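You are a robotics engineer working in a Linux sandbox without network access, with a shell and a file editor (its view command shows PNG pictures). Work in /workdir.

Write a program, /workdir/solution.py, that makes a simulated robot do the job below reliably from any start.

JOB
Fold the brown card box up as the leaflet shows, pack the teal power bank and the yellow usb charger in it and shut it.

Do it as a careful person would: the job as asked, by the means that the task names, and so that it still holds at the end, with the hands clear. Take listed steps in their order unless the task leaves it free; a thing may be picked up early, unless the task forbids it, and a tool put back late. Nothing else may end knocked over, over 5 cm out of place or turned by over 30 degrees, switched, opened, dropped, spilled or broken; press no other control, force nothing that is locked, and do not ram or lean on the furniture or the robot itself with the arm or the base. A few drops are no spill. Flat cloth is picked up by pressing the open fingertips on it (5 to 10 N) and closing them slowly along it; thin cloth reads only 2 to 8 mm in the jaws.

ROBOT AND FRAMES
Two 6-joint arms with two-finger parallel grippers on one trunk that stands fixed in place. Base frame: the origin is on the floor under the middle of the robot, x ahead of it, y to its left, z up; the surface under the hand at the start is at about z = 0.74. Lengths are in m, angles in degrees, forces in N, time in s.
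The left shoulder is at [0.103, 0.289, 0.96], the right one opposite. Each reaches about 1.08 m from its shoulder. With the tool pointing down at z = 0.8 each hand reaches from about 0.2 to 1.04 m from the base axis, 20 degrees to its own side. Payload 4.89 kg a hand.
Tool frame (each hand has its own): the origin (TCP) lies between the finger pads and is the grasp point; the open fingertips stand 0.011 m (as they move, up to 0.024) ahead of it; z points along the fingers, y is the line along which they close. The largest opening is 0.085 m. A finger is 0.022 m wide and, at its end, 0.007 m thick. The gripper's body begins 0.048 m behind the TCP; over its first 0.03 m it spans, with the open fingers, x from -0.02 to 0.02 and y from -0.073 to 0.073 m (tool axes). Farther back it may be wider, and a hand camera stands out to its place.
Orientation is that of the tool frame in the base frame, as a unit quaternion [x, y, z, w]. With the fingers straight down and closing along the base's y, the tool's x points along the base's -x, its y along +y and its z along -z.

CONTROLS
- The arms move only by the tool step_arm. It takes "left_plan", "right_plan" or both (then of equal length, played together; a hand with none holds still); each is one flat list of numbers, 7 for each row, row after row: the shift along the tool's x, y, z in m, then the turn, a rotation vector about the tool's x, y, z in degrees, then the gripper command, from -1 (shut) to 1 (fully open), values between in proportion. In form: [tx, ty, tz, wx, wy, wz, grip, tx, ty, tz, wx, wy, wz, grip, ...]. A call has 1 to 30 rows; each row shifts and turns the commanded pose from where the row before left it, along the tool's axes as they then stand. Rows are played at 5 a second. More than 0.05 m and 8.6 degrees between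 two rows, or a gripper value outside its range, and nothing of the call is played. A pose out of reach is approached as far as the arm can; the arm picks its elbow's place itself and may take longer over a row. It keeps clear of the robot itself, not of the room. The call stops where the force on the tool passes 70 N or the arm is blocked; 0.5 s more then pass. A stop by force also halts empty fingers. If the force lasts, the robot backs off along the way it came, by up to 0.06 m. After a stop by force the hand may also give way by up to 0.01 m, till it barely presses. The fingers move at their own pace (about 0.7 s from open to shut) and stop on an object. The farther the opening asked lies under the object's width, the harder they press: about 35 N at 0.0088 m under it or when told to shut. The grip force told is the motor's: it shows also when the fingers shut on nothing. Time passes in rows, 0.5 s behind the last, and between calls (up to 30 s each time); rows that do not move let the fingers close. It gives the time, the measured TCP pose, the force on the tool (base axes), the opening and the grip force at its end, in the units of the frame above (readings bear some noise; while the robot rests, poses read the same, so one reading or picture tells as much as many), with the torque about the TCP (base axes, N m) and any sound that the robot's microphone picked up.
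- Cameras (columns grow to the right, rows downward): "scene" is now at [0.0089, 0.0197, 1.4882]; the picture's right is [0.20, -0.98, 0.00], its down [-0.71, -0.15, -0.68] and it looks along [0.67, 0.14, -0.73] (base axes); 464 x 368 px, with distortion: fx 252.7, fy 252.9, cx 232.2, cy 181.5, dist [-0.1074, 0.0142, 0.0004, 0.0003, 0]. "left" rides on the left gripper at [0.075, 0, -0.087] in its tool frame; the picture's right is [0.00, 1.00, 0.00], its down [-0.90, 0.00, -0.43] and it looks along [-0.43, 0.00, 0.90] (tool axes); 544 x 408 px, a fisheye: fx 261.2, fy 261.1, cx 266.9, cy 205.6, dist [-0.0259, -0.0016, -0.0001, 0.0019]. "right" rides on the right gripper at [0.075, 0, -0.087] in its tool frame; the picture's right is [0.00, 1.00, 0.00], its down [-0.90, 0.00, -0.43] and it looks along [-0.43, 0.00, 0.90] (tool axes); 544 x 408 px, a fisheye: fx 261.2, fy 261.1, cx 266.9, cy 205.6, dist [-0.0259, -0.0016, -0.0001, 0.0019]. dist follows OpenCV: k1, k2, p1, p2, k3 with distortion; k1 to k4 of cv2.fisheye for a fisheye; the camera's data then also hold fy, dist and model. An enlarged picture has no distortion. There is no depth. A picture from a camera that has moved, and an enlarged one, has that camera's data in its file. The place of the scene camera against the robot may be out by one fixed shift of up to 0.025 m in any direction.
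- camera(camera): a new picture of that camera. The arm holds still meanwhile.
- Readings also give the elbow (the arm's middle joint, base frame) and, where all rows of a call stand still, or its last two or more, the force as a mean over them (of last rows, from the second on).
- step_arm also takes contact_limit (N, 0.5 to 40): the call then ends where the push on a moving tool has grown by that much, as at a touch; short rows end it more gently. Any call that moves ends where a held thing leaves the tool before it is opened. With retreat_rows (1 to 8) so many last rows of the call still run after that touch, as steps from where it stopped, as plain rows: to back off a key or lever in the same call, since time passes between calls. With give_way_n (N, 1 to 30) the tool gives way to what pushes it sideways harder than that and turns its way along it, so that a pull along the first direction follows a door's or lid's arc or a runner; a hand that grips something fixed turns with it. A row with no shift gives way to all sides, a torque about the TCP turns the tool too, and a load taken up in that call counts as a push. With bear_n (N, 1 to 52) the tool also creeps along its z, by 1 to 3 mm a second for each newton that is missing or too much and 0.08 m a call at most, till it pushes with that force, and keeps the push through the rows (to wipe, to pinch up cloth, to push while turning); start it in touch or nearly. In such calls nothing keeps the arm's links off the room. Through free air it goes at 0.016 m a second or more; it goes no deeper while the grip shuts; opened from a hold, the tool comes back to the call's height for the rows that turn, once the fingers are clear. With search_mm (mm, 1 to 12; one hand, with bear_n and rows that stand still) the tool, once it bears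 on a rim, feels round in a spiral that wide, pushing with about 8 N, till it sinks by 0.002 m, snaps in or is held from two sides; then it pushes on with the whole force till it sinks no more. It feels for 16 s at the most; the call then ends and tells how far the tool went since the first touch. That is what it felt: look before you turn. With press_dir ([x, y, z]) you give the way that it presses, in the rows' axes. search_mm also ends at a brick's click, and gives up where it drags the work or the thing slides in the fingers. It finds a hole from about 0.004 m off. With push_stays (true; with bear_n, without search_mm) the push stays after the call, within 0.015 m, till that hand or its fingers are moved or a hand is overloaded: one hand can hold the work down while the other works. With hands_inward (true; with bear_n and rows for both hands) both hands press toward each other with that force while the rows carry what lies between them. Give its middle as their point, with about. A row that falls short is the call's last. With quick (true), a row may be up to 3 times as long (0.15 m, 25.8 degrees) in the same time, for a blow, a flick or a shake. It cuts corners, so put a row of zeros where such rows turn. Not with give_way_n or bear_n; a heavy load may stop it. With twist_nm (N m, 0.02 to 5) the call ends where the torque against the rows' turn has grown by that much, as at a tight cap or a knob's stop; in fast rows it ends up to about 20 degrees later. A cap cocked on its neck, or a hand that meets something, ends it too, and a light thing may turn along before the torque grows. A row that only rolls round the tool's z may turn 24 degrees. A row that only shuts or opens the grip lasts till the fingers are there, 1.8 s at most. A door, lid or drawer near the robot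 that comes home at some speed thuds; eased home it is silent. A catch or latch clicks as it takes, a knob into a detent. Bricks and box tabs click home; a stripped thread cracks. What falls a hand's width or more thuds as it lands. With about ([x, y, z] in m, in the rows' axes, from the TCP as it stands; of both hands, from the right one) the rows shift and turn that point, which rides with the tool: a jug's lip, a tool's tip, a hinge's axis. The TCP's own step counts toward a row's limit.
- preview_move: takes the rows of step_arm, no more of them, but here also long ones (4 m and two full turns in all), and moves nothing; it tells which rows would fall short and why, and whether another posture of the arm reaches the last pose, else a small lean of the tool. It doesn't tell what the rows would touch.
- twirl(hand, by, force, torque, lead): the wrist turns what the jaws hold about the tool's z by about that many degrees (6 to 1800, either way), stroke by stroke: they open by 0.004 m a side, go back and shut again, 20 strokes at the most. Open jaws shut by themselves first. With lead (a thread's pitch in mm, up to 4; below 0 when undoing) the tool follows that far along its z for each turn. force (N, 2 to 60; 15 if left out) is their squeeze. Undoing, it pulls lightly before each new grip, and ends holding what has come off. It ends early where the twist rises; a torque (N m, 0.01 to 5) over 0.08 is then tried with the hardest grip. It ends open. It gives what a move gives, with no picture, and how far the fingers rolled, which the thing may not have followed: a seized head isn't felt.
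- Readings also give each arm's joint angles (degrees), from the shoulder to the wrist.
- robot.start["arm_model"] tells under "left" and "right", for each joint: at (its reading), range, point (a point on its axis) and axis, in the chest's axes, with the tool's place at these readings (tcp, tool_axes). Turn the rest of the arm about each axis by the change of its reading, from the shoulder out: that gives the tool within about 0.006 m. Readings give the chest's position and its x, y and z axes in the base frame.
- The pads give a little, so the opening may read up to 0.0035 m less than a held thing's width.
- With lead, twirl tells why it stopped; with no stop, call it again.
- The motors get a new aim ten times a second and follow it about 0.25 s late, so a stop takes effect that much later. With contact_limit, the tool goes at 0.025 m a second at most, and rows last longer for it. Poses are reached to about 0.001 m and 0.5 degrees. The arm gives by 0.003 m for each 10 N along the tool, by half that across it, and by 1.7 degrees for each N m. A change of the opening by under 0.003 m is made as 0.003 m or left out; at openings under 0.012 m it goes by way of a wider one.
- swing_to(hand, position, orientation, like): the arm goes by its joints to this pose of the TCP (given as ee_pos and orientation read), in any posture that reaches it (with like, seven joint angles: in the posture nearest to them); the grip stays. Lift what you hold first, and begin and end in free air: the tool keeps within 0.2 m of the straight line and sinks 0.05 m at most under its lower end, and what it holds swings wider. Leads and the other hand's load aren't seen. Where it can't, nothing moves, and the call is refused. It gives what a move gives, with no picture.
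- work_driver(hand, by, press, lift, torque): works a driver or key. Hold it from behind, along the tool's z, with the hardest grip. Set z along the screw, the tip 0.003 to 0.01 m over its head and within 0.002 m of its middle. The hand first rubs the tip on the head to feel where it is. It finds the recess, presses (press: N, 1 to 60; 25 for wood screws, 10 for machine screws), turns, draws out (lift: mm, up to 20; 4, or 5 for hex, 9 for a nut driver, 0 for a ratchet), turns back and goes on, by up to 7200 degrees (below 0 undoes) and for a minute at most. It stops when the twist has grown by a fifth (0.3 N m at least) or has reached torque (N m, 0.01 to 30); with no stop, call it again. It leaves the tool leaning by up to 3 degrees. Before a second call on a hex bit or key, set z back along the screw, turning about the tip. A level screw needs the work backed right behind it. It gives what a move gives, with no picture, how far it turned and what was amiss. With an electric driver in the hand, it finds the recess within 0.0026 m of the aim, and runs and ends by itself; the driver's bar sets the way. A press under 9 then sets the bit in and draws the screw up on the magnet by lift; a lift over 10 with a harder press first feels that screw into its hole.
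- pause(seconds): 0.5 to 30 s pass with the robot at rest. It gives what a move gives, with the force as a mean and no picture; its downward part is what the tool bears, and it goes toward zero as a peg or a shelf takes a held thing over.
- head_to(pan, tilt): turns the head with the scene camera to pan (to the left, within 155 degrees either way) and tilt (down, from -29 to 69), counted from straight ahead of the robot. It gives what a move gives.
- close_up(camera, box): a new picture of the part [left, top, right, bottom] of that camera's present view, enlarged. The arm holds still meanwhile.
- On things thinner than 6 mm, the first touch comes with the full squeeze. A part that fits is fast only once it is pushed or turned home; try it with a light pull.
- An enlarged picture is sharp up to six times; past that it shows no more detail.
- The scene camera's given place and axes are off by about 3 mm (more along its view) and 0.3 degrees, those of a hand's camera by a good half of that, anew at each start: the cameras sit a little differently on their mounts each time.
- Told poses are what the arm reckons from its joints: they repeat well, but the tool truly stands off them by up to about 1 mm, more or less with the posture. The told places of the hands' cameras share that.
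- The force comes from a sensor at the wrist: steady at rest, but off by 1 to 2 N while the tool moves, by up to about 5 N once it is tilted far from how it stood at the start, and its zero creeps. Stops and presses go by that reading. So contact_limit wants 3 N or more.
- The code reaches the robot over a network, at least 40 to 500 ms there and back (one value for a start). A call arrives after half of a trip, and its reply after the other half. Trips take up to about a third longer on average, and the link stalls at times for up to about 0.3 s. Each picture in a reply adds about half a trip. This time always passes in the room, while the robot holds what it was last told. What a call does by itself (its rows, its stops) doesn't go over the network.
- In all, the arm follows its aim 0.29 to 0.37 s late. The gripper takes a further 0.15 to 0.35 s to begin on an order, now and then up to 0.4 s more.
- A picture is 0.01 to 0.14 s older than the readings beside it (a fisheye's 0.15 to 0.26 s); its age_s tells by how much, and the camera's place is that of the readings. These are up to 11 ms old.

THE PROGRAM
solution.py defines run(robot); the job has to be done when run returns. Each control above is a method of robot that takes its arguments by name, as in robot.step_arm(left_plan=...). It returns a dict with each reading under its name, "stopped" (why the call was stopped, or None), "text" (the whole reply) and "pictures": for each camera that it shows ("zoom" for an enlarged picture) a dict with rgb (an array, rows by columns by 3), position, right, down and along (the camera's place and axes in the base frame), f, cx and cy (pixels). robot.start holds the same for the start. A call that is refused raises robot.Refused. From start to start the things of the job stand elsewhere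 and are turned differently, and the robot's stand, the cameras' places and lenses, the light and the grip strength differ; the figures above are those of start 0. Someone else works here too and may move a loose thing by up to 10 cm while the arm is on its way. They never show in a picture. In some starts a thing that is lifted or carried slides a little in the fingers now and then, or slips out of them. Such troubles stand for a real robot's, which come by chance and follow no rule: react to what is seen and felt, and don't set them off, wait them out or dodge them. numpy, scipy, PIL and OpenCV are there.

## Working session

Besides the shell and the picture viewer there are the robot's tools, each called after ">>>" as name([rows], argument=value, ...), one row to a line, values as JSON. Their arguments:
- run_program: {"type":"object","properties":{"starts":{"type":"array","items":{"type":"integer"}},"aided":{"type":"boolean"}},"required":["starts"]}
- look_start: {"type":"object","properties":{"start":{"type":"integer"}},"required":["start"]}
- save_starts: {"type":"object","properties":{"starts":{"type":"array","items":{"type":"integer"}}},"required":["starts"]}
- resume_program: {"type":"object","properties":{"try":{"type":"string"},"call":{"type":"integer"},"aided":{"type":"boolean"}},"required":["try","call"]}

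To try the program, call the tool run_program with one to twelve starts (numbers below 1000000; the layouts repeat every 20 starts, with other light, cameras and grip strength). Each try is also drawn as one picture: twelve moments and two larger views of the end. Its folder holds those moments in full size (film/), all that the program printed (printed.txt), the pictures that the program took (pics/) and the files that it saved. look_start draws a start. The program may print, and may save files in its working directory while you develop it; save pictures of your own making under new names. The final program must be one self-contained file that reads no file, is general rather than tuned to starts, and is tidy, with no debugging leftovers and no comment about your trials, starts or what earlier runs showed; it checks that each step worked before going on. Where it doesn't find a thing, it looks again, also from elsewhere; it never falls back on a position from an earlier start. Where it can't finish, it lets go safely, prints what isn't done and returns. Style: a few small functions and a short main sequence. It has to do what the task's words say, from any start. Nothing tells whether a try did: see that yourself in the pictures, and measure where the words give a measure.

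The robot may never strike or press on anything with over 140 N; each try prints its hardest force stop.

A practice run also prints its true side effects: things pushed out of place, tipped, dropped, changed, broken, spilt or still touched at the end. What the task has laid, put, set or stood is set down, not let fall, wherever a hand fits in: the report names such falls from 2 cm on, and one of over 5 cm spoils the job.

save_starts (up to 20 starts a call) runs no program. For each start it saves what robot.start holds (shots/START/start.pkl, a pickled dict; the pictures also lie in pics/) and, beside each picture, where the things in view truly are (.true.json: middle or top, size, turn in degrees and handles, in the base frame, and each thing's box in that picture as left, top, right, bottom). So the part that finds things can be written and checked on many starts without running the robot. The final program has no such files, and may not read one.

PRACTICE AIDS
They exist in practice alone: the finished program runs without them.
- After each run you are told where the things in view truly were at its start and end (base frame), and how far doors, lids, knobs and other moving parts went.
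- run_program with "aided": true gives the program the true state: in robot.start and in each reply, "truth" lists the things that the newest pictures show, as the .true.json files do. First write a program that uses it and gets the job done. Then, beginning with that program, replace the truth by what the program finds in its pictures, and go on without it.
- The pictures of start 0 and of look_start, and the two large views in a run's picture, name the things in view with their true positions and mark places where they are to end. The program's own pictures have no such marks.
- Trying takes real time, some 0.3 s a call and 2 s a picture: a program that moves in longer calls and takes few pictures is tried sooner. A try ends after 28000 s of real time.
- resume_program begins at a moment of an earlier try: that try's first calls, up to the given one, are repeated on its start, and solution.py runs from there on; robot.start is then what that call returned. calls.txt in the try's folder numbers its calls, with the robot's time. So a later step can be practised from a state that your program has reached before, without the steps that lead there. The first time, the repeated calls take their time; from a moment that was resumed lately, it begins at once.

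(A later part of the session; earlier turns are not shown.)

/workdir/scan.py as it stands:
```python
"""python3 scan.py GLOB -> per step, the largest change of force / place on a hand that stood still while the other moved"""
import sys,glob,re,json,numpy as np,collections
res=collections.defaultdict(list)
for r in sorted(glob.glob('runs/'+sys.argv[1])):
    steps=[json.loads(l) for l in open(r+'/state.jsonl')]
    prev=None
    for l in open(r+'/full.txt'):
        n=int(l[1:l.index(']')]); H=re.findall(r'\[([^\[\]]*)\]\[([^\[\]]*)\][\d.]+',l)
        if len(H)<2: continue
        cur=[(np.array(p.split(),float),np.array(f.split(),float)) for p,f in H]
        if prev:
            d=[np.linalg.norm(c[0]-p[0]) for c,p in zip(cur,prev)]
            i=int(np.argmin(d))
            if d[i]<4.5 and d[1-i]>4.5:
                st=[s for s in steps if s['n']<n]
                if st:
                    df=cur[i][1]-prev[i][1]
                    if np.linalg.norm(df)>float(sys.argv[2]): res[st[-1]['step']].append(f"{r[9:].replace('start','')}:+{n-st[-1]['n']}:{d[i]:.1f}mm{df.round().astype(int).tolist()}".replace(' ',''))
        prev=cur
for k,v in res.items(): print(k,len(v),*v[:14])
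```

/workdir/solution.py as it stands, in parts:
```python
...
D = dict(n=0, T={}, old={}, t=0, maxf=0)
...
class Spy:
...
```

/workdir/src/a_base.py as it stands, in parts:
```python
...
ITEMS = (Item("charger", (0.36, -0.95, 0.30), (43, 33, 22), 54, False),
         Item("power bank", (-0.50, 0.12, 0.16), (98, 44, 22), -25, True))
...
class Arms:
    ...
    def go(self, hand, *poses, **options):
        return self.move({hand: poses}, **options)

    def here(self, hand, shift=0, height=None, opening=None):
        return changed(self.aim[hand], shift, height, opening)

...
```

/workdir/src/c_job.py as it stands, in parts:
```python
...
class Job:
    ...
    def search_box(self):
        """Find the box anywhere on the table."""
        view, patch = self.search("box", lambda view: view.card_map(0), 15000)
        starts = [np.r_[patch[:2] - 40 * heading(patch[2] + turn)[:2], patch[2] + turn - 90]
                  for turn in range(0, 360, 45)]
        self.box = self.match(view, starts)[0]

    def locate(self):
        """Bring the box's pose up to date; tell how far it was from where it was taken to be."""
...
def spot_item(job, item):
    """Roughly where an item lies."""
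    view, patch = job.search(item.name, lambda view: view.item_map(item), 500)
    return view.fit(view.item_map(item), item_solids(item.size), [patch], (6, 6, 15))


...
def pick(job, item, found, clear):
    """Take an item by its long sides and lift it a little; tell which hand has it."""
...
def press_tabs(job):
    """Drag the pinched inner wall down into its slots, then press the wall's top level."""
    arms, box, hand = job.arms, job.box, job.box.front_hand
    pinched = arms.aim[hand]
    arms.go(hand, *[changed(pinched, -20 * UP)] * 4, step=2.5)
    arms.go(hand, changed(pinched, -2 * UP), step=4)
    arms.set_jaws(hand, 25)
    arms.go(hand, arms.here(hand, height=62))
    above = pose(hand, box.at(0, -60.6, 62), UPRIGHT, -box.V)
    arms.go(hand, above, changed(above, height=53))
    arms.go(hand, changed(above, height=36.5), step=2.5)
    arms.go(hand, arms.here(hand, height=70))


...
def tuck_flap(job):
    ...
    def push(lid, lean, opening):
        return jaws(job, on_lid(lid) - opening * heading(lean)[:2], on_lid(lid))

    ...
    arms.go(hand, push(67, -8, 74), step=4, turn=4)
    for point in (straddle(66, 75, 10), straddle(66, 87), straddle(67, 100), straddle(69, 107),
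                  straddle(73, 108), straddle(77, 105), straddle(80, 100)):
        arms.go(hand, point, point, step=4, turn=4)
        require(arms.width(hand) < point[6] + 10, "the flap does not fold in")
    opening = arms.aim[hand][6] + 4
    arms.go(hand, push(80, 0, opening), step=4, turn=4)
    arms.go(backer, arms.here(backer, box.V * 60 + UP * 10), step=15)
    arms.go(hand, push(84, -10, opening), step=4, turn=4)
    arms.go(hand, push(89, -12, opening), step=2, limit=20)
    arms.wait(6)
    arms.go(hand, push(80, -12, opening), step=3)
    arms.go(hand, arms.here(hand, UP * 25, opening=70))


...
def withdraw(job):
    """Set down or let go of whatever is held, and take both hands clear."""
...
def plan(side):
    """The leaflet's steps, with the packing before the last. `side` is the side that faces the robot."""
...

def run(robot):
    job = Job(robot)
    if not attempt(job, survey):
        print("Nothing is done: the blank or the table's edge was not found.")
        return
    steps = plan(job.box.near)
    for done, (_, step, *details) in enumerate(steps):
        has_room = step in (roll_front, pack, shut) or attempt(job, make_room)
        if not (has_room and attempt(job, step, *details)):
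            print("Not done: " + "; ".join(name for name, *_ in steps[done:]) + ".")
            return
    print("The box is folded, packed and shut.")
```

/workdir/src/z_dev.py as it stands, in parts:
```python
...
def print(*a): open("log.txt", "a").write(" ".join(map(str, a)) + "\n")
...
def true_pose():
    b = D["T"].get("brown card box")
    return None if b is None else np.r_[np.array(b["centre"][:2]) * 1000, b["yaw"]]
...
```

>>> run_program(starts=[19,1,20,25,28,30,37,38], aided=true)

```text
start 19: the program ran to its end; ended at 1088 s after 421 calls; force stops 0; side effects: none; picture: runs/041_start19/film.png
truly, at the start (base frame, m): brown card box middle [0.622, -0.024, 0.741], turned 150.0 degrees; teal power bank middle [0.639, 0.211, 0.751], turned 138.0 degrees; brown card box inside top [0.622, -0.025, 0.743], turned 150.0 degrees; yellow usb charger middle [0.516, -0.361, 0.751], turned -138.0 degrees; brown card box lid flap middle [0.499, -0.236, 0.741], turned to 0.0 degrees (shut 90.0, open 0.0); brown card box left lid wing middle [0.63, -0.226, 0.741], turned to 0.0 degrees (shut 90.0, open 0.0); brown card box lid middle [0.538, -0.169, 0.741], turned to -0.0 degrees (shut 90.0, open 0.0); brown card box right front ear middle [0.565, 0.113, 0.741], turned to -0.0 degrees (shut 90.0, open 0.0); brown card box right side middle [0.519, 0.036, 0.741], turned to 0.0 degrees (shut 90.0, open 0.0); brown card box right lid wing middle [0.442, -0.117, 0.741], turned to 0.0 degrees (shut 90.0, open 0.0); brown card box wall top middle [0.679, 0.073, 0.741], turned to -0.0 degrees (shut 90.0, open 0.0); brown card box front wall middle [0.666, 0.051, 0.741], turned to -0.0 degrees (shut 90.0, open 0.0); brown card box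 inner wall middle [0.692, 0.095, 0.741], turned to 0.0 degrees (shut 90.0, open 0.0); brown card box back wall middle [0.579, -0.099, 0.741], turned to -0.0 degrees (shut 90.0, open 0.0); brown card box left back ear middle [0.682, -0.158, 0.741], turned to 0.0 degrees (shut 90.0, open 0.0); brown card box right back ear middle [0.476, -0.038, 0.741], turned to 0.0 degrees (shut 90.0, open 0.0)
truly, at the end (base frame, m): brown card box middle [0.492, 0.054, 0.741], turned 179.0 degrees; teal power bank middle [0.518, 0.05, 0.754], turned 177.0 degrees; brown card box inside top [0.492, 0.053, 0.743], turned 179.0 degrees; yellow usb charger middle [0.438, 0.059, 0.754], turned -92.0 degrees; brown card box wall top middle [0.493, 0.116, 0.787], turned to 85.4 degrees (shut 90.0, open 0.0); brown card box right front ear middle [0.425, 0.117, 0.764], turned to 89.6 degrees (shut 90.0, open 0.0); brown card box front wall middle [0.493, 0.119, 0.764], turned to 89.4 degrees (shut 90.0, open 0.0); brown card box inner wall middle [0.493, 0.112, 0.765], turned to 93.7 degrees (shut 90.0, open 0.0); brown card box lid flap middle [0.493, 0.107, 0.769], turned to 86.9 degrees (shut 90.0, open 0.0); brown card box lid middle [0.492, 0.047, 0.787], turned to 92.6 degrees (shut 90.0, open 0.0); brown card box right side middle [0.395, 0.057, 0.764], turned to 89.9 degrees (shut 90.0, open 0.0); brown card box right lid wing middle [0.4, 0.052, 0.77], turned to 92.7 degrees (shut 90.0, open 0.0); brown card box left lid wing middle [0.583, 0.048, 0.77], turned to 91.3 degrees (shut 90.0, open 0.0); brown card box left side middle [0.589, 0.052, 0.764], turned to 89.1 degrees (shut 90.0, open 0.0); brown card box back wall middle [0.49, -0.011, 0.764], turned to 87.2 degrees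 (shut 90.0, open 0.0); brown card box right back ear middle [0.419, -0.005, 0.764], turned to 89.4 degrees (shut 90.0, open 0.0)
truly, parts that move: brown card box lid flap turns from 90 (shut) to 0 (open) degrees: 0 at the start, 0 to 115.5 on the way, 86.9 at the end; brown card box left lid wing turns from 90 (shut) to 0 (open) degrees: 0 at the start, 0 to 153.9 on the way, 91.3 at the end; brown card box lid turns from 90 (shut) to 0 (open) degrees: -0 at the start, -0 to 92.6 on the way, 92.6 at the end; brown card box right front ear turns from 90 (shut) to 0 (open) degrees: -0 at the start, -0 to 141.2 on the way, 89.6 at the end; brown card box right side turns from 90 (shut) to 0 (open) degrees: 0 at the start, 0 to 132.1 on the way, 89.9 at the end; brown card box right lid wing turns from 90 (shut) to 0 (open) degrees: 0 at the start, 0 to 156.2 on the way, 92.7 at the end; brown card box wall top turns from 90 (shut) to 0 (open) degrees: -0 at the start, -0 to 97.7 on the way, 85.4 at the end; brown card box front wall turns from 90 (shut) to 0 (open) degrees: -0 at the start, -0 to 90.6 on the way, 89.4 at the end

start 1: the program ran to its end; ended at 1035 s after 419 calls; force stops 0; side effects: none; picture: runs/041_start1/film.png
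truly, at the start (base frame, m): brown card box middle [0.688, -0.002, 0.741], turned 29.0 degrees; teal power bank middle [0.597, 0.351, 0.751], turned 120.0 degrees; brown card box inside top [0.688, -0.001, 0.743], turned 29.0 degrees; yellow usb charger middle [0.695, -0.321, 0.751], turned -83.0 degrees; brown card box left front ear middle [0.628, -0.138, 0.741], turned to -0.0 degrees (shut 90.0, open 0.0); brown card box left side middle [0.584, -0.06, 0.741], turned to 0.0 degrees (shut 90.0, open 0.0); brown card box lid flap middle [0.569, 0.212, 0.741], turned to 0.0 degrees (shut 90.0, open 0.0); brown card box left back ear middle [0.543, 0.015, 0.741], turned to 0.0 degrees (shut 90.0, open 0.0); brown card box right lid wing middle [0.7, 0.2, 0.741], turned to 0.0 degrees (shut 90.0, open 0.0); brown card box front wall middle [0.731, -0.078, 0.741], turned to -0.0 degrees (shut 90.0, open 0.0); brown card box lid middle [0.606, 0.145, 0.741], turned to -0.0 degrees (shut 90.0, open 0.0); brown card box wall top middle [0.743, -0.101, 0.741], turned to -0.0 degrees (shut 90.0, open 0.0); brown card box inner wall middle [0.756, -0.123, 0.741], turned to 0.0 degrees (shut 90.0, open 0.0); brown card box left lid wing middle [0.51, 0.094, 0.741], turned to 0.0 degrees (shut 90.0, open 0.0); brown card box back wall middle [0.646, 0.074, 0.741], turned to -0.0 degrees (shut 90.0, open 0.0); brown card box right back ear middle [0.75, 0.131, 0.741], turned to 0.0 degrees (shut 90.0, open 0.0)
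truly, at the end (base frame, m): brown card box middle [0.541, -0.057, 0.741], turned 0.0 degrees; teal power bank middle [0.565, -0.057, 0.754], turned -179.0 degrees; brown card box inside top [0.541, -0.055, 0.743], turned 0.0 degrees; yellow usb charger middle [0.486, -0.048, 0.754], turned -90.0 degrees; brown card box wall top middle [0.542, -0.118, 0.787], turned to 87.3 degrees (shut 90.0, open 0.0); brown card box front wall middle [0.542, -0.121, 0.764], turned to 89.3 degrees (shut 90.0, open 0.0); brown card box inner wall middle [0.542, -0.114, 0.765], turned to 91.8 degrees (shut 90.0, open 0.0); brown card box lid flap middle [0.542, -0.11, 0.769], turned to 86.8 degrees (shut 90.0, open 0.0); brown card box left side middle [0.445, -0.057, 0.764], turned to 90.0 degrees (shut 90.0, open 0.0); brown card box left lid wing middle [0.45, -0.053, 0.77], turned to 92.5 degrees (shut 90.0, open 0.0); brown card box lid middle [0.541, -0.05, 0.787], turned to 92.7 degrees (shut 90.0, open 0.0); brown card box right lid wing middle [0.633, -0.052, 0.77], turned to 92.0 degrees (shut 90.0, open 0.0); brown card box right side middle [0.638, -0.057, 0.764], turned to 89.5 degrees (shut 90.0, open 0.0); brown card box left back ear middle [0.47, 0.004, 0.764], turned to 89.4 degrees (shut 90.0, open 0.0); brown card box back wall middle [0.541, 0.008, 0.764], turned to 87.2 degrees (shut 90.0, open 0.0)
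truly, parts that move: brown card box left front ear turns from 90 (shut) to 0 (open) degrees: -0 at the start, -0 to 144.1 on the way, 89.6 at the end; brown card box left side turns from 90 (shut) to 0 (open) degrees: 0 at the start, 0 to 131.8 on the way, 90 at the end; brown card box lid flap turns from 90 (shut) to 0 (open) degrees: 0 at the start, 0 to 116.9 on the way, 86.8 at the end; brown card box left back ear turns from 90 (shut) to 0 (open) degrees: 0 at the start, 0 to 158 on the way, 89.4 at the end; brown card box right lid wing turns from 90 (shut) to 0 (open) degrees: 0 at the start, 0 to 155.3 on the way, 92 at the end; brown card box front wall turns from 90 (shut) to 0 (open) degrees: -0 at the start, -0 to 91.4 on the way, 89.3 at the end; brown card box lid turns from 90 (shut) to 0 (open) degrees: -0 at the start, -0 to 92.7 on the way, 92.7 at the end; brown card box wall top turns from 90 (shut) to 0 (open) degrees: -0 at the start, -0 to 98 on the way, 87.3 at the end

start 20: the program ran to its end; ended at 1028 s after 413 calls; force stops 0; side effects: none; picture: runs/041_start20/film.png
truly, at the start (base frame, m): brown card box middle [0.668, 0.129, 0.741], turned 164.0 degrees; teal power bank middle [0.598, 0.372, 0.751], turned 9.0 degrees; brown card box inside top [0.668, 0.127, 0.743], turned 164.0 degrees; yellow usb charger middle [0.634, -0.203, 0.751], turned 85.0 degrees; brown card box right front ear middle [0.579, 0.248, 0.741], turned to -0.0 degrees (shut 90.0, open 0.0); brown card box lid flap middle [0.598, -0.106, 0.741], turned to 0.0 degrees (shut 90.0, open 0.0); brown card box lid middle [0.62, -0.032, 0.741], turned to -0.0 degrees (shut 90.0, open 0.0); brown card box right lid wing middle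 [0.515, -0.004, 0.741], turned to 0.0 degrees (shut 90.0, open 0.0); brown card box right side middle [0.554, 0.163, 0.741], turned to 0.0 degrees (shut 90.0, open 0.0); brown card box inner wall middle [0.707, 0.261, 0.741], turned to 0.0 degrees (shut 90.0, open 0.0); brown card box wall top middle [0.7, 0.237, 0.741], turned to -0.0 degrees (shut 90.0, open 0.0); brown card box front wall middle [0.693, 0.212, 0.741], turned to -0.0 degrees (shut 90.0, open 0.0); brown card box back wall middle [0.643, 0.046, 0.741], turned to -0.0 degrees (shut 90.0, open 0.0); brown card box left lid wing middle [0.724, -0.066, 0.741], turned to 0.0 degrees (shut 90.0, open 0.0); brown card box right back ear middle [0.53, 0.08, 0.741], turned to 0.0 degrees (shut 90.0, open 0.0); brown card box left back ear middle [0.758, 0.013, 0.741], turned to 0.0 degrees (shut 90.0, open 0.0)
truly, at the end (base frame, m): brown card box middle [0.542, 0.055, 0.741], turned 180.0 degrees; teal power bank middle [0.567, 0.052, 0.754], turned -1.0 degrees; brown card box inside top [0.542, 0.053, 0.743], turned 180.0 degrees; yellow usb charger middle [0.488, 0.044, 0.754], turned 89.0 degrees; brown card box wall top middle [0.542, 0.116, 0.787], turned to 86.8 degrees (shut 90.0, open 0.0); brown card box front wall middle [0.542, 0.119, 0.764], turned to 89.3 degrees (shut 90.0, open 0.0); brown card box inner wall middle [0.542, 0.112, 0.765], turned to 92.3 degrees (shut 90.0, open 0.0); brown card box lid flap middle [0.542, 0.108, 0.768], turned to 86.5 degrees (shut 90.0, open 0.0); brown card box right side middle [0.446, 0.056, 0.764], turned to 90.1 degrees (shut 90.0, open 0.0); brown card box right lid wing middle [0.45, 0.051, 0.77], turned to 90.9 degrees (shut 90.0, open 0.0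); brown card box lid middle [0.542, 0.048, 0.786], turned to 93.1 degrees (shut 90.0, open 0.0); brown card box left lid wing middle [0.633, 0.05, 0.77], turned to 91.8 degrees (shut 90.0, open 0.0); brown card box left side middle [0.639, 0.055, 0.764], turned to 89.2 degrees (shut 90.0, open 0.0); brown card box right back ear middle [0.471, -0.006, 0.764], turned to 89.4 degrees (shut 90.0, open 0.0); brown card box back wall middle [0.542, -0.01, 0.764], turned to 87.2 degrees (shut 90.0, open 0.0)
truly, parts that move: brown card box right front ear turns from 90 (shut) to 0 (open) degrees: -0 at the start, -0 to 143.7 on the way, 89.6 at the end; brown card box lid flap turns from 90 (shut) to 0 (open) degrees: 0 at the start, 0 to 117.7 on the way, 86.5 at the end; brown card box lid turns from 90 (shut) to 0 (open) degrees: -0 at the start, -0 to 93.1 on the way, 93.1 at the end; brown card box right lid wing turns from 90 (shut) to 0 (open) degrees: 0 at the start, 0 to 152.8 on the way, 90.9 at the end; brown card box right side turns from 90 (shut) to 0 (open) degrees: 0 at the start, 0 to 130.3 on the way, 90.1 at the end; brown card box inner wall turns from 90 (shut) to 0 (open) degrees: 0 at the start, 0 to 107.3 on the way, 92.3 at the end; brown card box wall top turns from 90 (shut) to 0 (open) degrees: -0 at the start, -0 to 97.4 on the way, 86.8 at the end; brown card box front wall turns from 90 (shut) to 0 (open) degrees: -0 at the start, -0 to 91.3 on the way, 89.3 at the end

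start 25: the program ran to its end; ended at 967 s after 415 calls; force stops 0; side effects: none; picture: runs/041_start25/film.png
truly, at the start (base frame, m): brown card box middle [0.738, -0.066, 0.741], turned 168.0 degrees; teal power bank middle [0.741, 0.231, 0.751], turned -123.0 degrees; brown card box inside top [0.737, -0.067, 0.743], turned 168.0 degrees; yellow usb charger middle [0.648, -0.419, 0.751], turned -143.0 degrees; brown card box lid flap middle [0.686, -0.305, 0.741], turned to 0.0 degrees (shut 90.0, open 0.0); brown card box right front ear middle [0.641, 0.047, 0.741], turned to -0.0 degrees (shut 90.0, open 0.0); brown card box lid middle [0.702, -0.23, 0.741], turned to -0.0 degrees (shut 90.0, open 0.0); brown card box right lid wing middle [0.595, -0.21, 0.741], turned to 0.0 degrees (shut 90.0, open 0.0); brown card box right side middle [0.621, -0.04, 0.741], turned to 0.0 degrees (shut 90.0, open 0.0); brown card box left lid wing middle [0.808, -0.256, 0.741], turned to 0.0 degrees (shut 90.0, open 0.0); brown card box back wall middle [0.719, -0.151, 0.741], turned to -0.0 degrees (shut 90.0, open 0.0); brown card box inner wall middle [0.767, 0.069, 0.741], turned to 0.0 degrees (shut 90.0, open 0.0); brown card box wall top middle [0.762, 0.044, 0.741], turned to -0.0 degrees (shut 90.0, open 0.0); brown card box right back ear middle [0.603, -0.125, 0.741], turned to 0.0 degrees (shut 90.0, open 0.0); brown card box front wall middle [0.756, 0.019, 0.741], turned to -0.0 degrees (shut 90.0, open 0.0); brown card box left back ear middle [0.836, -0.175, 0.741], turned to 0.0 degrees (shut 90.0, open 0.0)
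truly, at the end (base frame, m): brown card box middle [0.592, 0.055, 0.741], turned 179.0 degrees; teal power bank middle [0.616, 0.054, 0.754], turned 179.0 degrees; brown card box inside top [0.592, 0.053, 0.743], turned 179.0 degrees; yellow usb charger middle [0.537, 0.061, 0.754], turned -91.0 degrees; brown card box wall top middle [0.592, 0.116, 0.787], turned to 86.6 degrees (shut 90.0, open 0.0); brown card box front wall middle [0.592, 0.119, 0.764], turned to 89.3 degrees (shut 90.0, open 0.0); brown card box inner wall middle [0.592, 0.112, 0.765], turned to 92.4 degrees (shut 90.0, open 0.0); brown card box lid flap middle [0.592, 0.108, 0.768], turned to 86.6 degrees (shut 90.0, open 0.0); brown card box right side middle [0.495, 0.056, 0.764], turned to 90.0 degrees (shut 90.0, open 0.0); brown card box right lid wing middle [0.501, 0.052, 0.77], turned to 94.1 degrees (shut 90.0, open 0.0); brown card box lid middle [0.591, 0.048, 0.786], turned to 92.9 degrees (shut 90.0, open 0.0); brown card box right back ear middle [0.52, -0.005, 0.764], turned to 89.4 degrees (shut 90.0, open 0.0)
truly, parts that move: brown card box lid flap turns from 90 (shut) to 0 (open) degrees: 0 at the start, 0 to 117.8 on the way, 86.6 at the end; brown card box right front ear turns from 90 (shut) to 0 (open) degrees: -0 at the start, -0 to 139.2 on the way, 89.6 at the end; brown card box lid turns from 90 (shut) to 0 (open) degrees: -0 at the start, -0 to 92.9 on the way, 92.9 at the end; brown card box right lid wing turns from 90 (shut) to 0 (open) degrees: 0 at the start, 0 to 158.8 on the way, 94.1 at the end; brown card box right side turns from 90 (shut) to 0 (open) degrees: 0 at the start, 0 to 128.9 on the way, 90 at the end; brown card box left lid wing turns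 from 90 (shut) to 0 (open) degrees: 0 at the start, 0 to 152.2 on the way, 90.3 at the end; brown card box back wall turns from 90 (shut) to 0 (open) degrees: -0 at the start, -0.1 to 90.8 on the way, 87.2 at the end; brown card box inner wall turns from 90 (shut) to 0 (open) degrees: 0 at the start, 0 to 109.3 on the way, 92.4 at the end

start 28: the program ran to its end; ended at 907 s after 397 calls; force stops 0; side effects: none; picture: runs/041_start28/film.png
truly, at the start (base frame, m): brown card box middle [0.512, 0.03, 0.741], turned 146.0 degrees; teal power bank middle [0.478, 0.313, 0.751], turned -130.0 degrees; brown card box inside top [0.511, 0.028, 0.743], turned 146.0 degrees; yellow usb charger middle [0.595, -0.276, 0.751], turned -169.0 degrees; brown card box left lid wing middle [0.506, -0.173, 0.741], turned to 0.0 degrees (shut 90.0, open 0.0); brown card box left back ear middle [0.562, -0.108, 0.741], turned to 0.0 degrees (shut 90.0, open 0.0); brown card box lid flap middle [0.375, -0.174, 0.741], turned to 0.0 degrees (shut 90.0, open 0.0); brown card box lid middle [0.418, -0.11, 0.741], turned to -0.0 degrees (shut 90.0, open 0.0); brown card box left side middle [0.61, -0.037, 0.741], turned to 0.0 degrees (shut 90.0, open 0.0); brown card box back wall middle [0.463, -0.042, 0.741], turned to -0.0 degrees (shut 90.0, open 0.0); leaflet middle [0.85, -0.102, 0.873], turned -86.0 degrees; brown card box inner wall middle [0.589, 0.144, 0.741], turned to 0.0 degrees (shut 90.0, open 0.0); brown card box wall top middle [0.574, 0.123, 0.741], turned to -0.0 degrees (shut 90.0, open 0.0); brown card box left front ear middle [0.66, 0.037, 0.741], turned to -0.0 degrees (shut 90.0, open 0.0); brown card box right lid wing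 middle [0.326, -0.052, 0.741], turned to 0.0 degrees (shut 90.0, open 0.0); brown card box right front ear middle [0.463, 0.17, 0.741], turned to -0.0 degrees (shut 90.0, open 0.0)
truly, at the end (base frame, m): brown card box middle [0.392, 0.059, 0.741], turned 179.0 degrees; teal power bank middle [0.418, 0.056, 0.754], turned 179.0 degrees; brown card box inside top [0.392, 0.057, 0.743], turned 179.0 degrees; yellow usb charger middle [0.34, 0.068, 0.754], turned -91.0 degrees; brown card box wall top middle [0.393, 0.12, 0.787], turned to 90.0 degrees (shut 90.0, open 0.0); brown card box front wall middle [0.393, 0.123, 0.764], turned to 89.3 degrees (shut 90.0, open 0.0); brown card box inner wall middle [0.393, 0.116, 0.764], turned to 89.1 degrees (shut 90.0, open 0.0); brown card box lid flap middle [0.393, 0.112, 0.768], turned to 86.8 degrees (shut 90.0, open 0.0); brown card box lid middle [0.392, 0.052, 0.787], turned to 92.7 degrees (shut 90.0, open 0.0); brown card box left side middle [0.489, 0.058, 0.764], turned to 89.3 degrees (shut 90.0, open 0.0); brown card box left lid wing middle [0.483, 0.053, 0.77], turned to 91.4 degrees (shut 90.0, open 0.0); brown card box right lid wing middle [0.301, 0.056, 0.77], turned to 93.8 degrees (shut 90.0, open 0.0); brown card box right side middle [0.296, 0.06, 0.764], turned to 90.2 degrees (shut 90.0, open 0.0); brown card box left back ear middle [0.463, -0.003, 0.764], turned to 89.3 degrees (shut 90.0, open 0.0); brown card box back wall middle [0.391, -0.006, 0.764], turned to 87.2 degrees (shut 90.0, open 0.0)
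truly, parts that move: brown card box left lid wing turns from 90 (shut) to 0 (open) degrees: 0 at the start, 0 to 154.4 on the way, 91.4 at the end; brown card box left back ear turns from 90 (shut) to 0 (open) degrees: 0 at the start, 0 to 163.3 on the way, 89.3 at the end; brown card box lid flap turns from 90 (shut) to 0 (open) degrees: 0 at the start, 0 to 120.8 on the way, 86.8 at the end; brown card box lid turns from 90 (shut) to 0 (open) degrees: -0 at the start, -0 to 92.7 on the way, 92.7 at the end; brown card box left side turns from 90 (shut) to 0 (open) degrees: 0 at the start, 0 to 131.8 on the way, 89.3 at the end; brown card box back wall turns from 90 (shut) to 0 (open) degrees: -0 at the start, -0.1 to 90.8 on the way, 87.2 at the end; brown card box inner wall turns from 90 (shut) to 0 (open) degrees: 0 at the start, 0 to 110.2 on the way, 89.1 at the end; brown card box wall top turns from 90 (shut) to 0 (open) degrees: -0 at the start, -0 to 97.9 on the way, 90 at the end

start 30: the program ran to its end; ended at 1099 s after 392 calls; force stops 0; side effects: none; picture: runs/041_start30/film.png
truly, at the start (base frame, m): brown card box middle [0.556, 0.03, 0.741], turned -175.0 degrees; teal power bank middle [0.53, 0.348, 0.751], turned -126.0 degrees; brown card box inside top [0.556, 0.029, 0.743], turned -175.0 degrees; yellow usb charger middle [0.786, -0.233, 0.751], turned -98.0 degrees; brown card box lid flap middle [0.578, -0.214, 0.741], turned to 0.0 degrees (shut 90.0, open 0.0); brown card box left lid wing middle [0.679, -0.13, 0.741], turned to 0.0 degrees (shut 90.0, open 0.0); brown card box lid middle [0.571, -0.137, 0.741], turned to -0.0 degrees (shut 90.0, open 0.0); brown card box left back ear middle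 [0.682, -0.045, 0.741], turned to 0.0 degrees (shut 90.0, open 0.0); brown card box back wall middle [0.564, -0.056, 0.741], turned to -0.0 degrees (shut 90.0, open 0.0); brown card box right lid wing middle [0.463, -0.15, 0.741], turned to 0.0 degrees (shut 90.0, open 0.0); brown card box inner wall middle [0.543, 0.168, 0.741], turned to 0.0 degrees (shut 90.0, open 0.0); brown card box left front ear middle [0.666, 0.13, 0.741], turned to -0.0 degrees (shut 90.0, open 0.0); brown card box right back ear middle [0.445, -0.066, 0.741], turned to 0.0 degrees (shut 90.0, open 0.0); brown card box left side middle [0.674, 0.041, 0.741], turned to 0.0 degrees (shut 90.0, open 0.0); brown card box wall top middle [0.546, 0.143, 0.741], turned to -0.0 degrees (shut 90.0, open 0.0); brown card box front wall middle [0.548, 0.117, 0.741], turned to -0.0 degrees (shut 90.0, open 0.0)
truly, at the end (base frame, m): brown card box middle [0.54, 0.057, 0.741], turned 179.0 degrees; teal power bank middle [0.564, 0.056, 0.754], turned 179.0 degrees; brown card box inside top [0.54, 0.055, 0.743], turned 179.0 degrees; yellow usb charger middle [0.485, 0.069, 0.754], turned -91.0 degrees; brown card box wall top middle [0.54, 0.118, 0.787], turned to 85.3 degrees (shut 90.0, open 0.0); brown card box front wall middle [0.54, 0.121, 0.764], turned to 89.4 degrees (shut 90.0, open 0.0); brown card box inner wall middle [0.54, 0.114, 0.765], turned to 93.7 degrees (shut 90.0, open 0.0); brown card box lid flap middle [0.54, 0.11, 0.769], turned to 86.8 degrees (shut 90.0, open 0.0); brown card box right side middle [0.443, 0.058, 0.764], turned to 89.7 degrees (shut 90.0, open 0.0); brown card box right lid wing middle [0.449, 0.053, 0.77], turned to 93.2 degrees (shut 90.0, open 0.0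); brown card box lid middle [0.54, 0.05, 0.787], turned to 92.7 degrees (shut 90.0, open 0.0); brown card box left lid wing middle [0.632, 0.051, 0.77], turned to 89.9 degrees (shut 90.0, open 0.0); brown card box left side middle [0.637, 0.056, 0.764], turned to 89.1 degrees (shut 90.0, open 0.0); brown card box right back ear middle [0.468, -0.003, 0.764], turned to 89.4 degrees (shut 90.0, open 0.0); brown card box back wall middle [0.539, -0.008, 0.764], turned to 87.2 degrees (shut 90.0, open 0.0)
truly, parts that move: brown card box lid flap turns from 90 (shut) to 0 (open) degrees: 0 at the start, 0 to 118.5 on the way, 86.8 at the end; brown card box left lid wing turns from 90 (shut) to 0 (open) degrees: 0 at the start, 0 to 151.3 on the way, 89.9 at the end; brown card box lid turns from 90 (shut) to 0 (open) degrees: -0 at the start, -0 to 92.7 on the way, 92.7 at the end; brown card box left back ear turns from 90 (shut) to 0 (open) degrees: 0 at the start, 0 to 162.9 on the way, 89.4 at the end; brown card box back wall turns from 90 (shut) to 0 (open) degrees: -0 at the start, -0.2 to 90.8 on the way, 87.2 at the end; brown card box right lid wing turns from 90 (shut) to 0 (open) degrees: 0 at the start, 0 to 157.2 on the way, 93.2 at the end; brown card box inner wall turns from 90 (shut) to 0 (open) degrees: 0 at the start, 0 to 109.3 on the way, 93.7 at the end; brown card box left front ear turns from 90 (shut) to 0 (open) degrees: -0 at the start, -0 to 144.3 on the way, 89.6 at the end

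start 37: the program ran to its end; ended at 996 s after 419 calls; force stops 0; side effects: none; picture: runs/041_start37/film.png
truly, at the start (base frame, m): brown card box middle [0.48, 0.123, 0.741], turned -5.0 degrees; teal power bank middle [0.411, 0.444, 0.751], turned -37.0 degrees; brown card box inside top [0.48, 0.125, 0.743], turned -5.0 degrees; yellow usb charger middle [0.556, -0.165, 0.751], turned 50.0 degrees; brown card box lid flap middle [0.502, 0.368, 0.741], turned to 0.0 degrees (shut 90.0, open 0.0); brown card box right lid wing middle [0.603, 0.284, 0.741], turned to 0.0 degrees (shut 90.0, open 0.0); brown card box lid middle [0.495, 0.291, 0.741], turned to -0.0 degrees (shut 90.0, open 0.0); brown card box right back ear middle [0.606, 0.198, 0.741], turned to 0.0 degrees (shut 90.0, open 0.0); brown card box back wall middle [0.487, 0.21, 0.741], turned to -0.0 degrees (shut 90.0, open 0.0); brown card box left lid wing middle [0.387, 0.304, 0.741], turned to 0.0 degrees (shut 90.0, open 0.0); brown card box inner wall middle [0.467, -0.014, 0.741], turned to 0.0 degrees (shut 90.0, open 0.0); brown card box right front ear middle [0.59, 0.024, 0.741], turned to -0.0 degrees (shut 90.0, open 0.0); brown card box wall top middle [0.469, 0.011, 0.741], turned to -0.0 degrees (shut 90.0, open 0.0); brown card box front wall middle [0.472, 0.037, 0.741], turned to -0.0 degrees (shut 90.0, open 0.0); brown card box left back ear middle [0.369, 0.22, 0.741], turned to 0.0 degrees (shut 90.0, open 0.0); brown card box right side middle [0.598, 0.113, 0.741], turned to 0.0 degrees (shut 90.0, open 0.0)
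truly, at the end (base frame, m): brown card box middle [0.441, -0.058, 0.741], turned 1.0 degrees; teal power bank middle [0.462, -0.059, 0.754], turned 1.0 degrees; brown card box inside top [0.441, -0.056, 0.743], turned 1.0 degrees; yellow usb charger middle [0.386, -0.07, 0.754], turned 91.0 degrees; brown card box wall top middle [0.441, -0.119, 0.787], turned to 85.0 degrees (shut 90.0, open 0.0); brown card box front wall middle [0.441, -0.123, 0.764], turned to 89.4 degrees (shut 90.0, open 0.0); brown card box inner wall middle [0.441, -0.115, 0.765], turned to 94.0 degrees (shut 90.0, open 0.0); brown card box lid flap middle [0.441, -0.111, 0.766], turned to 85.8 degrees (shut 90.0, open 0.0); brown card box lid middle [0.441, -0.051, 0.785], turned to 93.8 degrees (shut 90.0, open 0.0); brown card box right side middle [0.537, -0.057, 0.764], turned to 89.3 degrees (shut 90.0, open 0.0); brown card box right lid wing middle [0.532, -0.053, 0.769], turned to 92.4 degrees (shut 90.0, open 0.0); brown card box left side middle [0.344, -0.059, 0.764], turned to 89.5 degrees (shut 90.0, open 0.0); brown card box left lid wing middle [0.349, -0.054, 0.769], turned to 92.7 degrees (shut 90.0, open 0.0); brown card box back wall middle [0.44, 0.007, 0.764], turned to 87.3 degrees (shut 90.0, open 0.0); brown card box right back ear middle [0.511, 0.003, 0.764], turned to 89.4 degrees (shut 90.0, open 0.0)
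truly, parts that move: brown card box lid flap turns from 90 (shut) to 0 (open) degrees: 0 at the start, 0 to 118.4 on the way, 85.8 at the end; brown card box right lid wing turns from 90 (shut) to 0 (open) degrees: 0 at the start, 0 to 155.5 on the way, 92.4 at the end; brown card box lid turns from 90 (shut) to 0 (open) degrees: -0 at the start, -0 to 93.8 on the way, 93.8 at the end; brown card box right back ear turns from 90 (shut) to 0 (open) degrees: 0 at the start, 0 to 163.2 on the way, 89.4 at the end; brown card box back wall turns from 90 (shut) to 0 (open) degrees: -0 at the start, -0.3 to 90.8 on the way, 87.3 at the end; brown card box left lid wing turns from 90 (shut) to 0 (open) degrees: 0 at the start, 0 to 155.8 on the way, 92.7 at the end; brown card box inner wall turns from 90 (shut) to 0 (open) degrees: 0 at the start, 0 to 110.1 on the way, 94 at the end; brown card box right front ear turns from 90 (shut) to 0 (open) degrees: -0 at the start, -0 to 145.2 on the way, 89.6 at the end

start 38: the program ran to its end; ended at 986 s after 395 calls; force stops 0; side effects: none; picture: runs/041_start38/film.png
truly, at the start (base frame, m): brown card box middle [0.438, -0.057, 0.741], turned -97.0 degrees; teal power bank middle [0.519, 0.305, 0.751], turned 136.0 degrees; brown card box inside top [0.44, -0.057, 0.743], turned -97.0 degrees; yellow usb charger middle [0.637, -0.293, 0.751], turned -25.0 degrees; brown card box left back ear middle [0.537, 0.052, 0.741], turned to 0.0 degrees (shut 90.0, open 0.0); brown card box left side middle [0.451, 0.062, 0.741], turned to 0.0 degrees (shut 90.0, open 0.0); brown card box left lid wing middle [0.62, 0.032, 0.741], turned to 0.0 degrees (shut 90.0, open 0.0); brown card box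 left front ear middle [0.363, 0.072, 0.741], turned to -0.0 degrees (shut 90.0, open 0.0); brown card box back wall middle [0.524, -0.067, 0.741], turned to -0.0 degrees (shut 90.0, open 0.0); brown card box lid middle [0.605, -0.076, 0.741], turned to -0.0 degrees (shut 90.0, open 0.0); brown card box lid flap middle [0.682, -0.085, 0.741], turned to 0.0 degrees (shut 90.0, open 0.0); brown card box front wall middle [0.352, -0.047, 0.741], turned to -0.0 degrees (shut 90.0, open 0.0); brown card box right lid wing middle [0.595, -0.184, 0.741], turned to 0.0 degrees (shut 90.0, open 0.0); brown card box wall top middle [0.326, -0.044, 0.741], turned to -0.0 degrees (shut 90.0, open 0.0); brown card box right back ear middle [0.51, -0.185, 0.741], turned to 0.0 degrees (shut 90.0, open 0.0); brown card box inner wall middle [0.301, -0.041, 0.741], turned to -0.0 degrees (shut 90.0, open 0.0)
truly, at the end (base frame, m): brown card box middle [0.437, 0.06, 0.741], turned 180.0 degrees; teal power bank middle [0.463, 0.061, 0.754], turned 180.0 degrees; brown card box inside top [0.437, 0.058, 0.743], turned 180.0 degrees; yellow usb charger middle [0.384, 0.069, 0.754], turned -90.0 degrees; brown card box wall top middle [0.438, 0.121, 0.787], turned to 85.5 degrees (shut 90.0, open 0.0); brown card box front wall middle [0.438, 0.124, 0.764], turned to 89.4 degrees (shut 90.0, open 0.0); brown card box inner wall middle [0.438, 0.117, 0.765], turned to 93.5 degrees (shut 90.0, open 0.0); brown card box lid flap middle [0.438, 0.112, 0.768], turned to 86.6 degrees (shut 90.0, open 0.0); brown card box lid middle [0.437, 0.052, 0.786], turned to 92.9 degrees (shut 90.0, open 0.0); brown card box left side middle [0.534, 0.059, 0.764], turned to 89.2 degrees (shut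 90.0, open 0.0); brown card box left lid wing middle [0.529, 0.054, 0.77], turned to 91.1 degrees (shut 90.0, open 0.0); brown card box right side middle [0.341, 0.06, 0.764], turned to 89.8 degrees (shut 90.0, open 0.0); brown card box right lid wing middle [0.346, 0.056, 0.77], turned to 92.8 degrees (shut 90.0, open 0.0); brown card box back wall middle [0.437, -0.006, 0.764], turned to 87.2 degrees (shut 90.0, open 0.0); brown card box left back ear middle [0.508, -0.002, 0.764], turned to 89.4 degrees (shut 90.0, open 0.0)
truly, parts that move: brown card box left back ear turns from 90 (shut) to 0 (open) degrees: 0 at the start, 0 to 160.8 on the way, 89.4 at the end; brown card box left side turns from 90 (shut) to 0 (open) degrees: 0 at the start, 0 to 131.1 on the way, 89.2 at the end; brown card box left lid wing turns from 90 (shut) to 0 (open) degrees: 0 at the start, 0 to 153.7 on the way, 91.1 at the end; brown card box left front ear turns from 90 (shut) to 0 (open) degrees: -0 at the start, -0 to 142.3 on the way, 89.6 at the end; brown card box back wall turns from 90 (shut) to 0 (open) degrees: -0 at the start, -0.3 to 90.8 on the way, 87.2 at the end; brown card box lid turns from 90 (shut) to 0 (open) degrees: -0 at the start, -0 to 92.9 on the way, 92.9 at the end; brown card box lid flap turns from 90 (shut) to 0 (open) degrees: 0 at the start, 0 to 119.7 on the way, 86.6 at the end; brown card box front wall turns from 90 (shut) to 0 (open) degrees: -0 at the start, -0 to 91.4 on the way, 89.4 at the end
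```

```bash
cd /workdir
./lg 8 | grep -v "^final\|is folded" | cut -c1-170; for r in runs/041_*; do python3 - $r <<'P'
import sys,re,numpy as np
E=[np.array(re.findall(r'\[([^\]]*)\]',l)[1].split(),float) for l in open(sys.argv[1]+'/errs.txt')][6:]
E=np.array(E); print(sys.argv[1][9:],'max',abs(E[2:]).max(0))
P
done; python3 scan.py '041_*' 5.5 | grep "^shut"
```

```text
=== 041_start1
survey edge [424.9   3. ] fix [-12.6  -2.2 -15.8  -0.1] err [ 0.4 -0.3  0.1]
fetch_blan edge [424.9   3. ] fix [-12.8  -1.8 -15.7  -0.2] err [-0.3  0.4 -0.3]
shut [419] t=1034 end [541. -57.   0.]  | locate err mean [-0.6  0.7 -0.1] sd [0.3 0.5 0.4]
measured 76 78 86 86 48 96 96 92 94 68 46 90
=== 041_start19
survey edge [375.7   3. ] fix [ -4.    2.3 -21.9   0.5] err [ 0.5 -0.4 -0.1]
fetch_blan edge [375.7   3. ] fix [ -3.5   3.3 -21.8   0.4] err [-0.1 -0.5  0.3]
raise_fron [177] locate err [ 0.4 -3.8 -0.1] agree 0.99 moved 2
fold_back_ [214] locate err [ 0.3 -4.3  0.1] agree 0.99 moved 1
fold_flap [309] locate err [ 0.2 -3.2  0.1] agree 0.99 moved 3
pack [357] locate err [-0.1 -3.5 -0.1] agree 0.98 moved 1
pack [379] locate err [-0.8 -3.3 -0.5] agree 0.98 moved 2
shut [421] t=1086 end [492.  54. 179.]  | locate err mean [-0.  -2.2  0.1] sd [0.4 1.  0.2]
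measured 78 76 86 86 48 96 96 92 90 68 46 90
=== 041_start20
survey edge [426.7   1.1] fix [  6.4 -10.  -14.    0.4] err [ 0.9 -0.4 -0.5]
fetch_blan edge [426.7   1.1] fix [  4.7  -9.5 -13.7   0.3] err [-0.7 -1.1  0.1]
roll_front [187] stopped in row 4 (right hand): the held thing left the tool
shut [413] t=1026 end [542.  55. 180.]  | locate err mean [-0.4 -1.7 -0.2] sd [0.8 0.5 0.2]
measured 78 80 86 86 48 96 96 92 92 68 46 90
=== 041_start25
survey edge [474.7   0.4] fix [-15.9   1.8 -11.7  -0.2] err [-0.3  0.9 -0.2]
fetch_blan edge [474.7   0.4] fix [-16.4   1.7 -11.7  -0.2] err [-0.2  0.8 -0.5]
shut [415] t=966 end [592.  55. 179.]  | locate err mean [-0.7 -0.1 -0. ] sd [0.6 0.4 0.3]
measured 78 78 84 84 48 96 96 92 96 68 46 90
=== 041_start28
survey edge [275.4   3.3] fix [ -8.3  -8.7 -15.1  -0. ] err [-1.5 -1.3  0. ]
fetch_blan edge [275.4   3.3] fix [ -8.6  -8.5 -14.5  -0.1] err [-0.7 -0.9 -0. ]
raise_fron [153] locate err [-0.1 -3.5 -0.1] agree 0.99 moved 3
fold_back_ [190] locate err [ 0.7 -3.3  0.2] agree 0.99 moved 1
shut [397] t=906 end [392.  59. 179.]  | locate err mean [-1.2 -1.8 -0.1] sd [0.8 0.8 0.4]
measured 78 78 88 86 48 96 96 92 96 70 46 90
=== 041_start30
survey edge [425.9   3.7] fix [ 11.3   1.2 -19.6  -0.5] err [0.3 1.6 0.1]
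fetch_blan edge [425.9   3.7] fix [ 11.2   0.9 -19.7  -0.5] err [ 0.5  0.6 -0.5]
shut [392] t=1096 end [540.  57. 179.]  | locate err mean [ 0.7  0.7 -0.2] sd [0.8 0.5 0.3]
measured 80 76 84 80 48 96 96 92 92 70 46 90
=== 041_start37
survey edge [324.   -1.6] fix [  8.6 -12.8 -21.9  -0.1] err [-0.9 -0.4 -0.3]
fetch_blan edge [324.   -1.6] fix [  8.4 -13.6 -21.6  -0.1] err [-0.9 -0.7  0.2]
pack [355] locate err [-1.  -0.2  1.1] agree 0.99 moved 1
pack [364] locate err [-1.5 -0.1  1.1] agree 0.99 moved 1
shut [419] t=995 end [441. -58.   1.]  | locate err mean [-1.   0.2  0.1] sd [0.5 0.7 0.5]
measured 78 78 86 86 48 96 96 92 92 72 46 90
=== 041_start38
survey edge [323.4  -1. ] fix [  5.7   7.6 -10.3  -0.3] err [-0.1  0.5  0.5]
fetch_blan edge [323.4  -1. ] fix [ 4.8  7.9 -9.9 -0.3] err [0.5 0.8 0.3]
roll_front [169] stopped in row 3 (right hand): the held thing left the tool
shut [395] t=984 end [437.  60. 180.]  | locate err mean [ 0.3  0.5 -0.1] sd [0.7 0.4 0.2]
measured 78 80 86 90 48 96 96 92 96 70 46 90
start1 max [1.2 1.5 0.8]
start19 max [0.9 4.3 0.6]
start20 max [1.8 2.5 0.5]
start25 max [1.9 1.3 0.5]
start28 max [2.5 3.5 0.7]
start30 max [2.8 1.5 0.6]
start37 max [2.1 2.  1.1]
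start38 max [1.8 1.3 0.7]
```

```bash
cd /workdir; sed -i 's/push(89, -12, opening), step=2, limit=20/push(87.7, -12, opening), step=2, limit=20/; s/changed(above, height=36.5)/changed(above, height=35)/' src/c_job.py
python3 res.py 041_start28 shut
python3 - <<'P'
s=open('/workdir/solution.py').read()
s=s.replace('push(84, -10, opening)','push(81, -10, opening)').replace('push(87.7, -12, opening)','push(82, -12, opening)').replace('push(80, -12, opening)','push(76, -12, opening)')
s+='''
_r3=run
def run(robot):
    _r3(robot); r=Spy(robot); r.pause(seconds=30); r.pause(seconds=30); print("after a minute", D["T"]["brown card box lid"]["now"])
'''
open('/workdir/solution.py','w').write(s)
P
```

```text
resume 041_start28 call 363
```

>>> resume_program(try="041_start28", call=363, aided=true)

```text
start 28: the program ran to its end; ended at 994 s after 48 calls; force stops 0; side effects: none; picture: runs/042_start28/film.png
truly, at the start (base frame, m): brown card box middle [0.512, 0.03, 0.741], turned 146.0 degrees; teal power bank middle [0.478, 0.313, 0.751], turned -130.0 degrees; brown card box inside top [0.511, 0.028, 0.743], turned 146.0 degrees; yellow usb charger middle [0.595, -0.276, 0.751], turned -169.0 degrees; brown card box left lid wing middle [0.506, -0.173, 0.741], turned to 0.0 degrees (shut 90.0, open 0.0); brown card box left back ear middle [0.562, -0.108, 0.741], turned to 0.0 degrees (shut 90.0, open 0.0); brown card box lid flap middle [0.375, -0.174, 0.741], turned to 0.0 degrees (shut 90.0, open 0.0); brown card box lid middle [0.418, -0.11, 0.741], turned to -0.0 degrees (shut 90.0, open 0.0); brown card box left side middle [0.61, -0.037, 0.741], turned to 0.0 degrees (shut 90.0, open 0.0); brown card box back wall middle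 [0.463, -0.042, 0.741], turned to -0.0 degrees (shut 90.0, open 0.0); leaflet middle [0.85, -0.102, 0.873], turned -86.0 degrees; brown card box inner wall middle [0.589, 0.144, 0.741], turned to 0.0 degrees (shut 90.0, open 0.0); brown card box wall top middle [0.574, 0.123, 0.741], turned to -0.0 degrees (shut 90.0, open 0.0); brown card box left front ear middle [0.66, 0.037, 0.741], turned to -0.0 degrees (shut 90.0, open 0.0); brown card box right lid wing middle [0.326, -0.052, 0.741], turned to 0.0 degrees (shut 90.0, open 0.0); brown card box right front ear middle [0.463, 0.17, 0.741], turned to -0.0 degrees (shut 90.0, open 0.0)
truly, at the end (base frame, m): brown card box middle [0.391, 0.057, 0.741], turned 180.0 degrees; teal power bank middle [0.418, 0.055, 0.754], turned 180.0 degrees; brown card box inside top [0.391, 0.055, 0.743], turned 180.0 degrees; yellow usb charger middle [0.34, 0.066, 0.754], turned -91.0 degrees; brown card box wall top middle [0.392, 0.118, 0.787], turned to 90.1 degrees (shut 90.0, open 0.0); brown card box left front ear middle [0.46, 0.117, 0.764], turned to 89.6 degrees (shut 90.0, open 0.0); brown card box front wall middle [0.392, 0.121, 0.764], turned to 89.3 degrees (shut 90.0, open 0.0); brown card box inner wall middle [0.392, 0.114, 0.764], turned to 89.0 degrees (shut 90.0, open 0.0); brown card box lid flap middle [0.392, 0.11, 0.767], turned to 86.0 degrees (shut 90.0, open 0.0); brown card box right front ear middle [0.324, 0.118, 0.764], turned to 89.6 degrees (shut 90.0, open 0.0); brown card box lid middle [0.391, 0.05, 0.786], turned to 93.6 degrees (shut 90.0, open 0.0); brown card box left side middle [0.488, 0.056, 0.764], turned to 89.3 degrees (shut 90.0, open 0.0); brown card box left lid wing middle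 [0.483, 0.052, 0.769], turned to 91.3 degrees (shut 90.0, open 0.0); brown card box right lid wing middle [0.3, 0.053, 0.769], turned to 93.7 degrees (shut 90.0, open 0.0); brown card box right side middle [0.295, 0.058, 0.764], turned to 90.2 degrees (shut 90.0, open 0.0); brown card box left back ear middle [0.462, -0.005, 0.764], turned to 89.4 degrees (shut 90.0, open 0.0)
truly, parts that move: brown card box left lid wing turns from 90 (shut) to 0 (open) degrees: 0 at the start, 0 to 154.4 on the way, 91.3 at the end; brown card box left back ear turns from 90 (shut) to 0 (open) degrees: 0 at the start, 0 to 163.3 on the way, 89.4 at the end; brown card box lid flap turns from 90 (shut) to 0 (open) degrees: 0 at the start, 0 to 120.8 on the way, 86 at the end; brown card box lid turns from 90 (shut) to 0 (open) degrees: -0 at the start, -0 to 93.6 on the way, 93.6 at the end; brown card box left side turns from 90 (shut) to 0 (open) degrees: 0 at the start, 0 to 131.8 on the way, 89.3 at the end; brown card box back wall turns from 90 (shut) to 0 (open) degrees: -0 at the start, -0.1 to 90.8 on the way, 87.3 at the end; brown card box inner wall turns from 90 (shut) to 0 (open) degrees: 0 at the start, 0 to 110.2 on the way, 89 at the end; brown card box wall top turns from 90 (shut) to 0 (open) degrees: -0 at the start, -0 to 97.9 on the way, 90.1 at the end
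```

```bash
cd /workdir; cut -c1-170 runs/042_start28/log.txt
cat > /tmp/e1.py <<'E'
def exp(job):
    real = job.overview
    def blind():
        view = real(); view.tint = view.tint * 0; return view
    job.overview = blind
    job.search_box(); print("box from hands", job.box.pose, true_pose(), D["n"])
    job.locate(); print("located", job.box.pose)
    for item in ITEMS:
        print(item.name, spot_item(job, item), D["n"], [(t["centre"], t["yaw"]) for n, t in D["T"].items() if item.name in n])
    job.overview = real
    hand = pick(job, ITEMS[1], spot_item(job, ITEMS[1]), 110)
    job.arms.go(hand, job.arms.here(hand, height=74), carrying=True)
    withdraw(job)
E
python3 - <<'P'
import json
print([ (s['step'],s['n']) for s in map(json.loads,open('/workdir/runs/041_start37/state.jsonl'))][:4])
P
```

```text
   [364] bw=45 fw=89 iw=93 lf=70 lfe=90 llw=92 ls=89 rfe=90 rlw=94 rs=90 wt=86
[365] t=840 shut | [392.  53. 180.] 
   [393] bw=86 iw=89 l=86 lbe=89 lf=91 rbe=89 wt=90
   [400] measured ('lid', 86.0) 
   [404] l=94 lf=86
   [409] measured ('lid', 90.0) 
The box is folded, packed and shut.
[409] t=932 end [391.  57. 180.]  | locate err mean [-1.5 -1.7 -0.5] sd [0.9 0.7 0.1]
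after a minute 93.6
[('survey', 1), ('make_room', 22), ('fetch_blank', 59), ('make_room', 87)]
```

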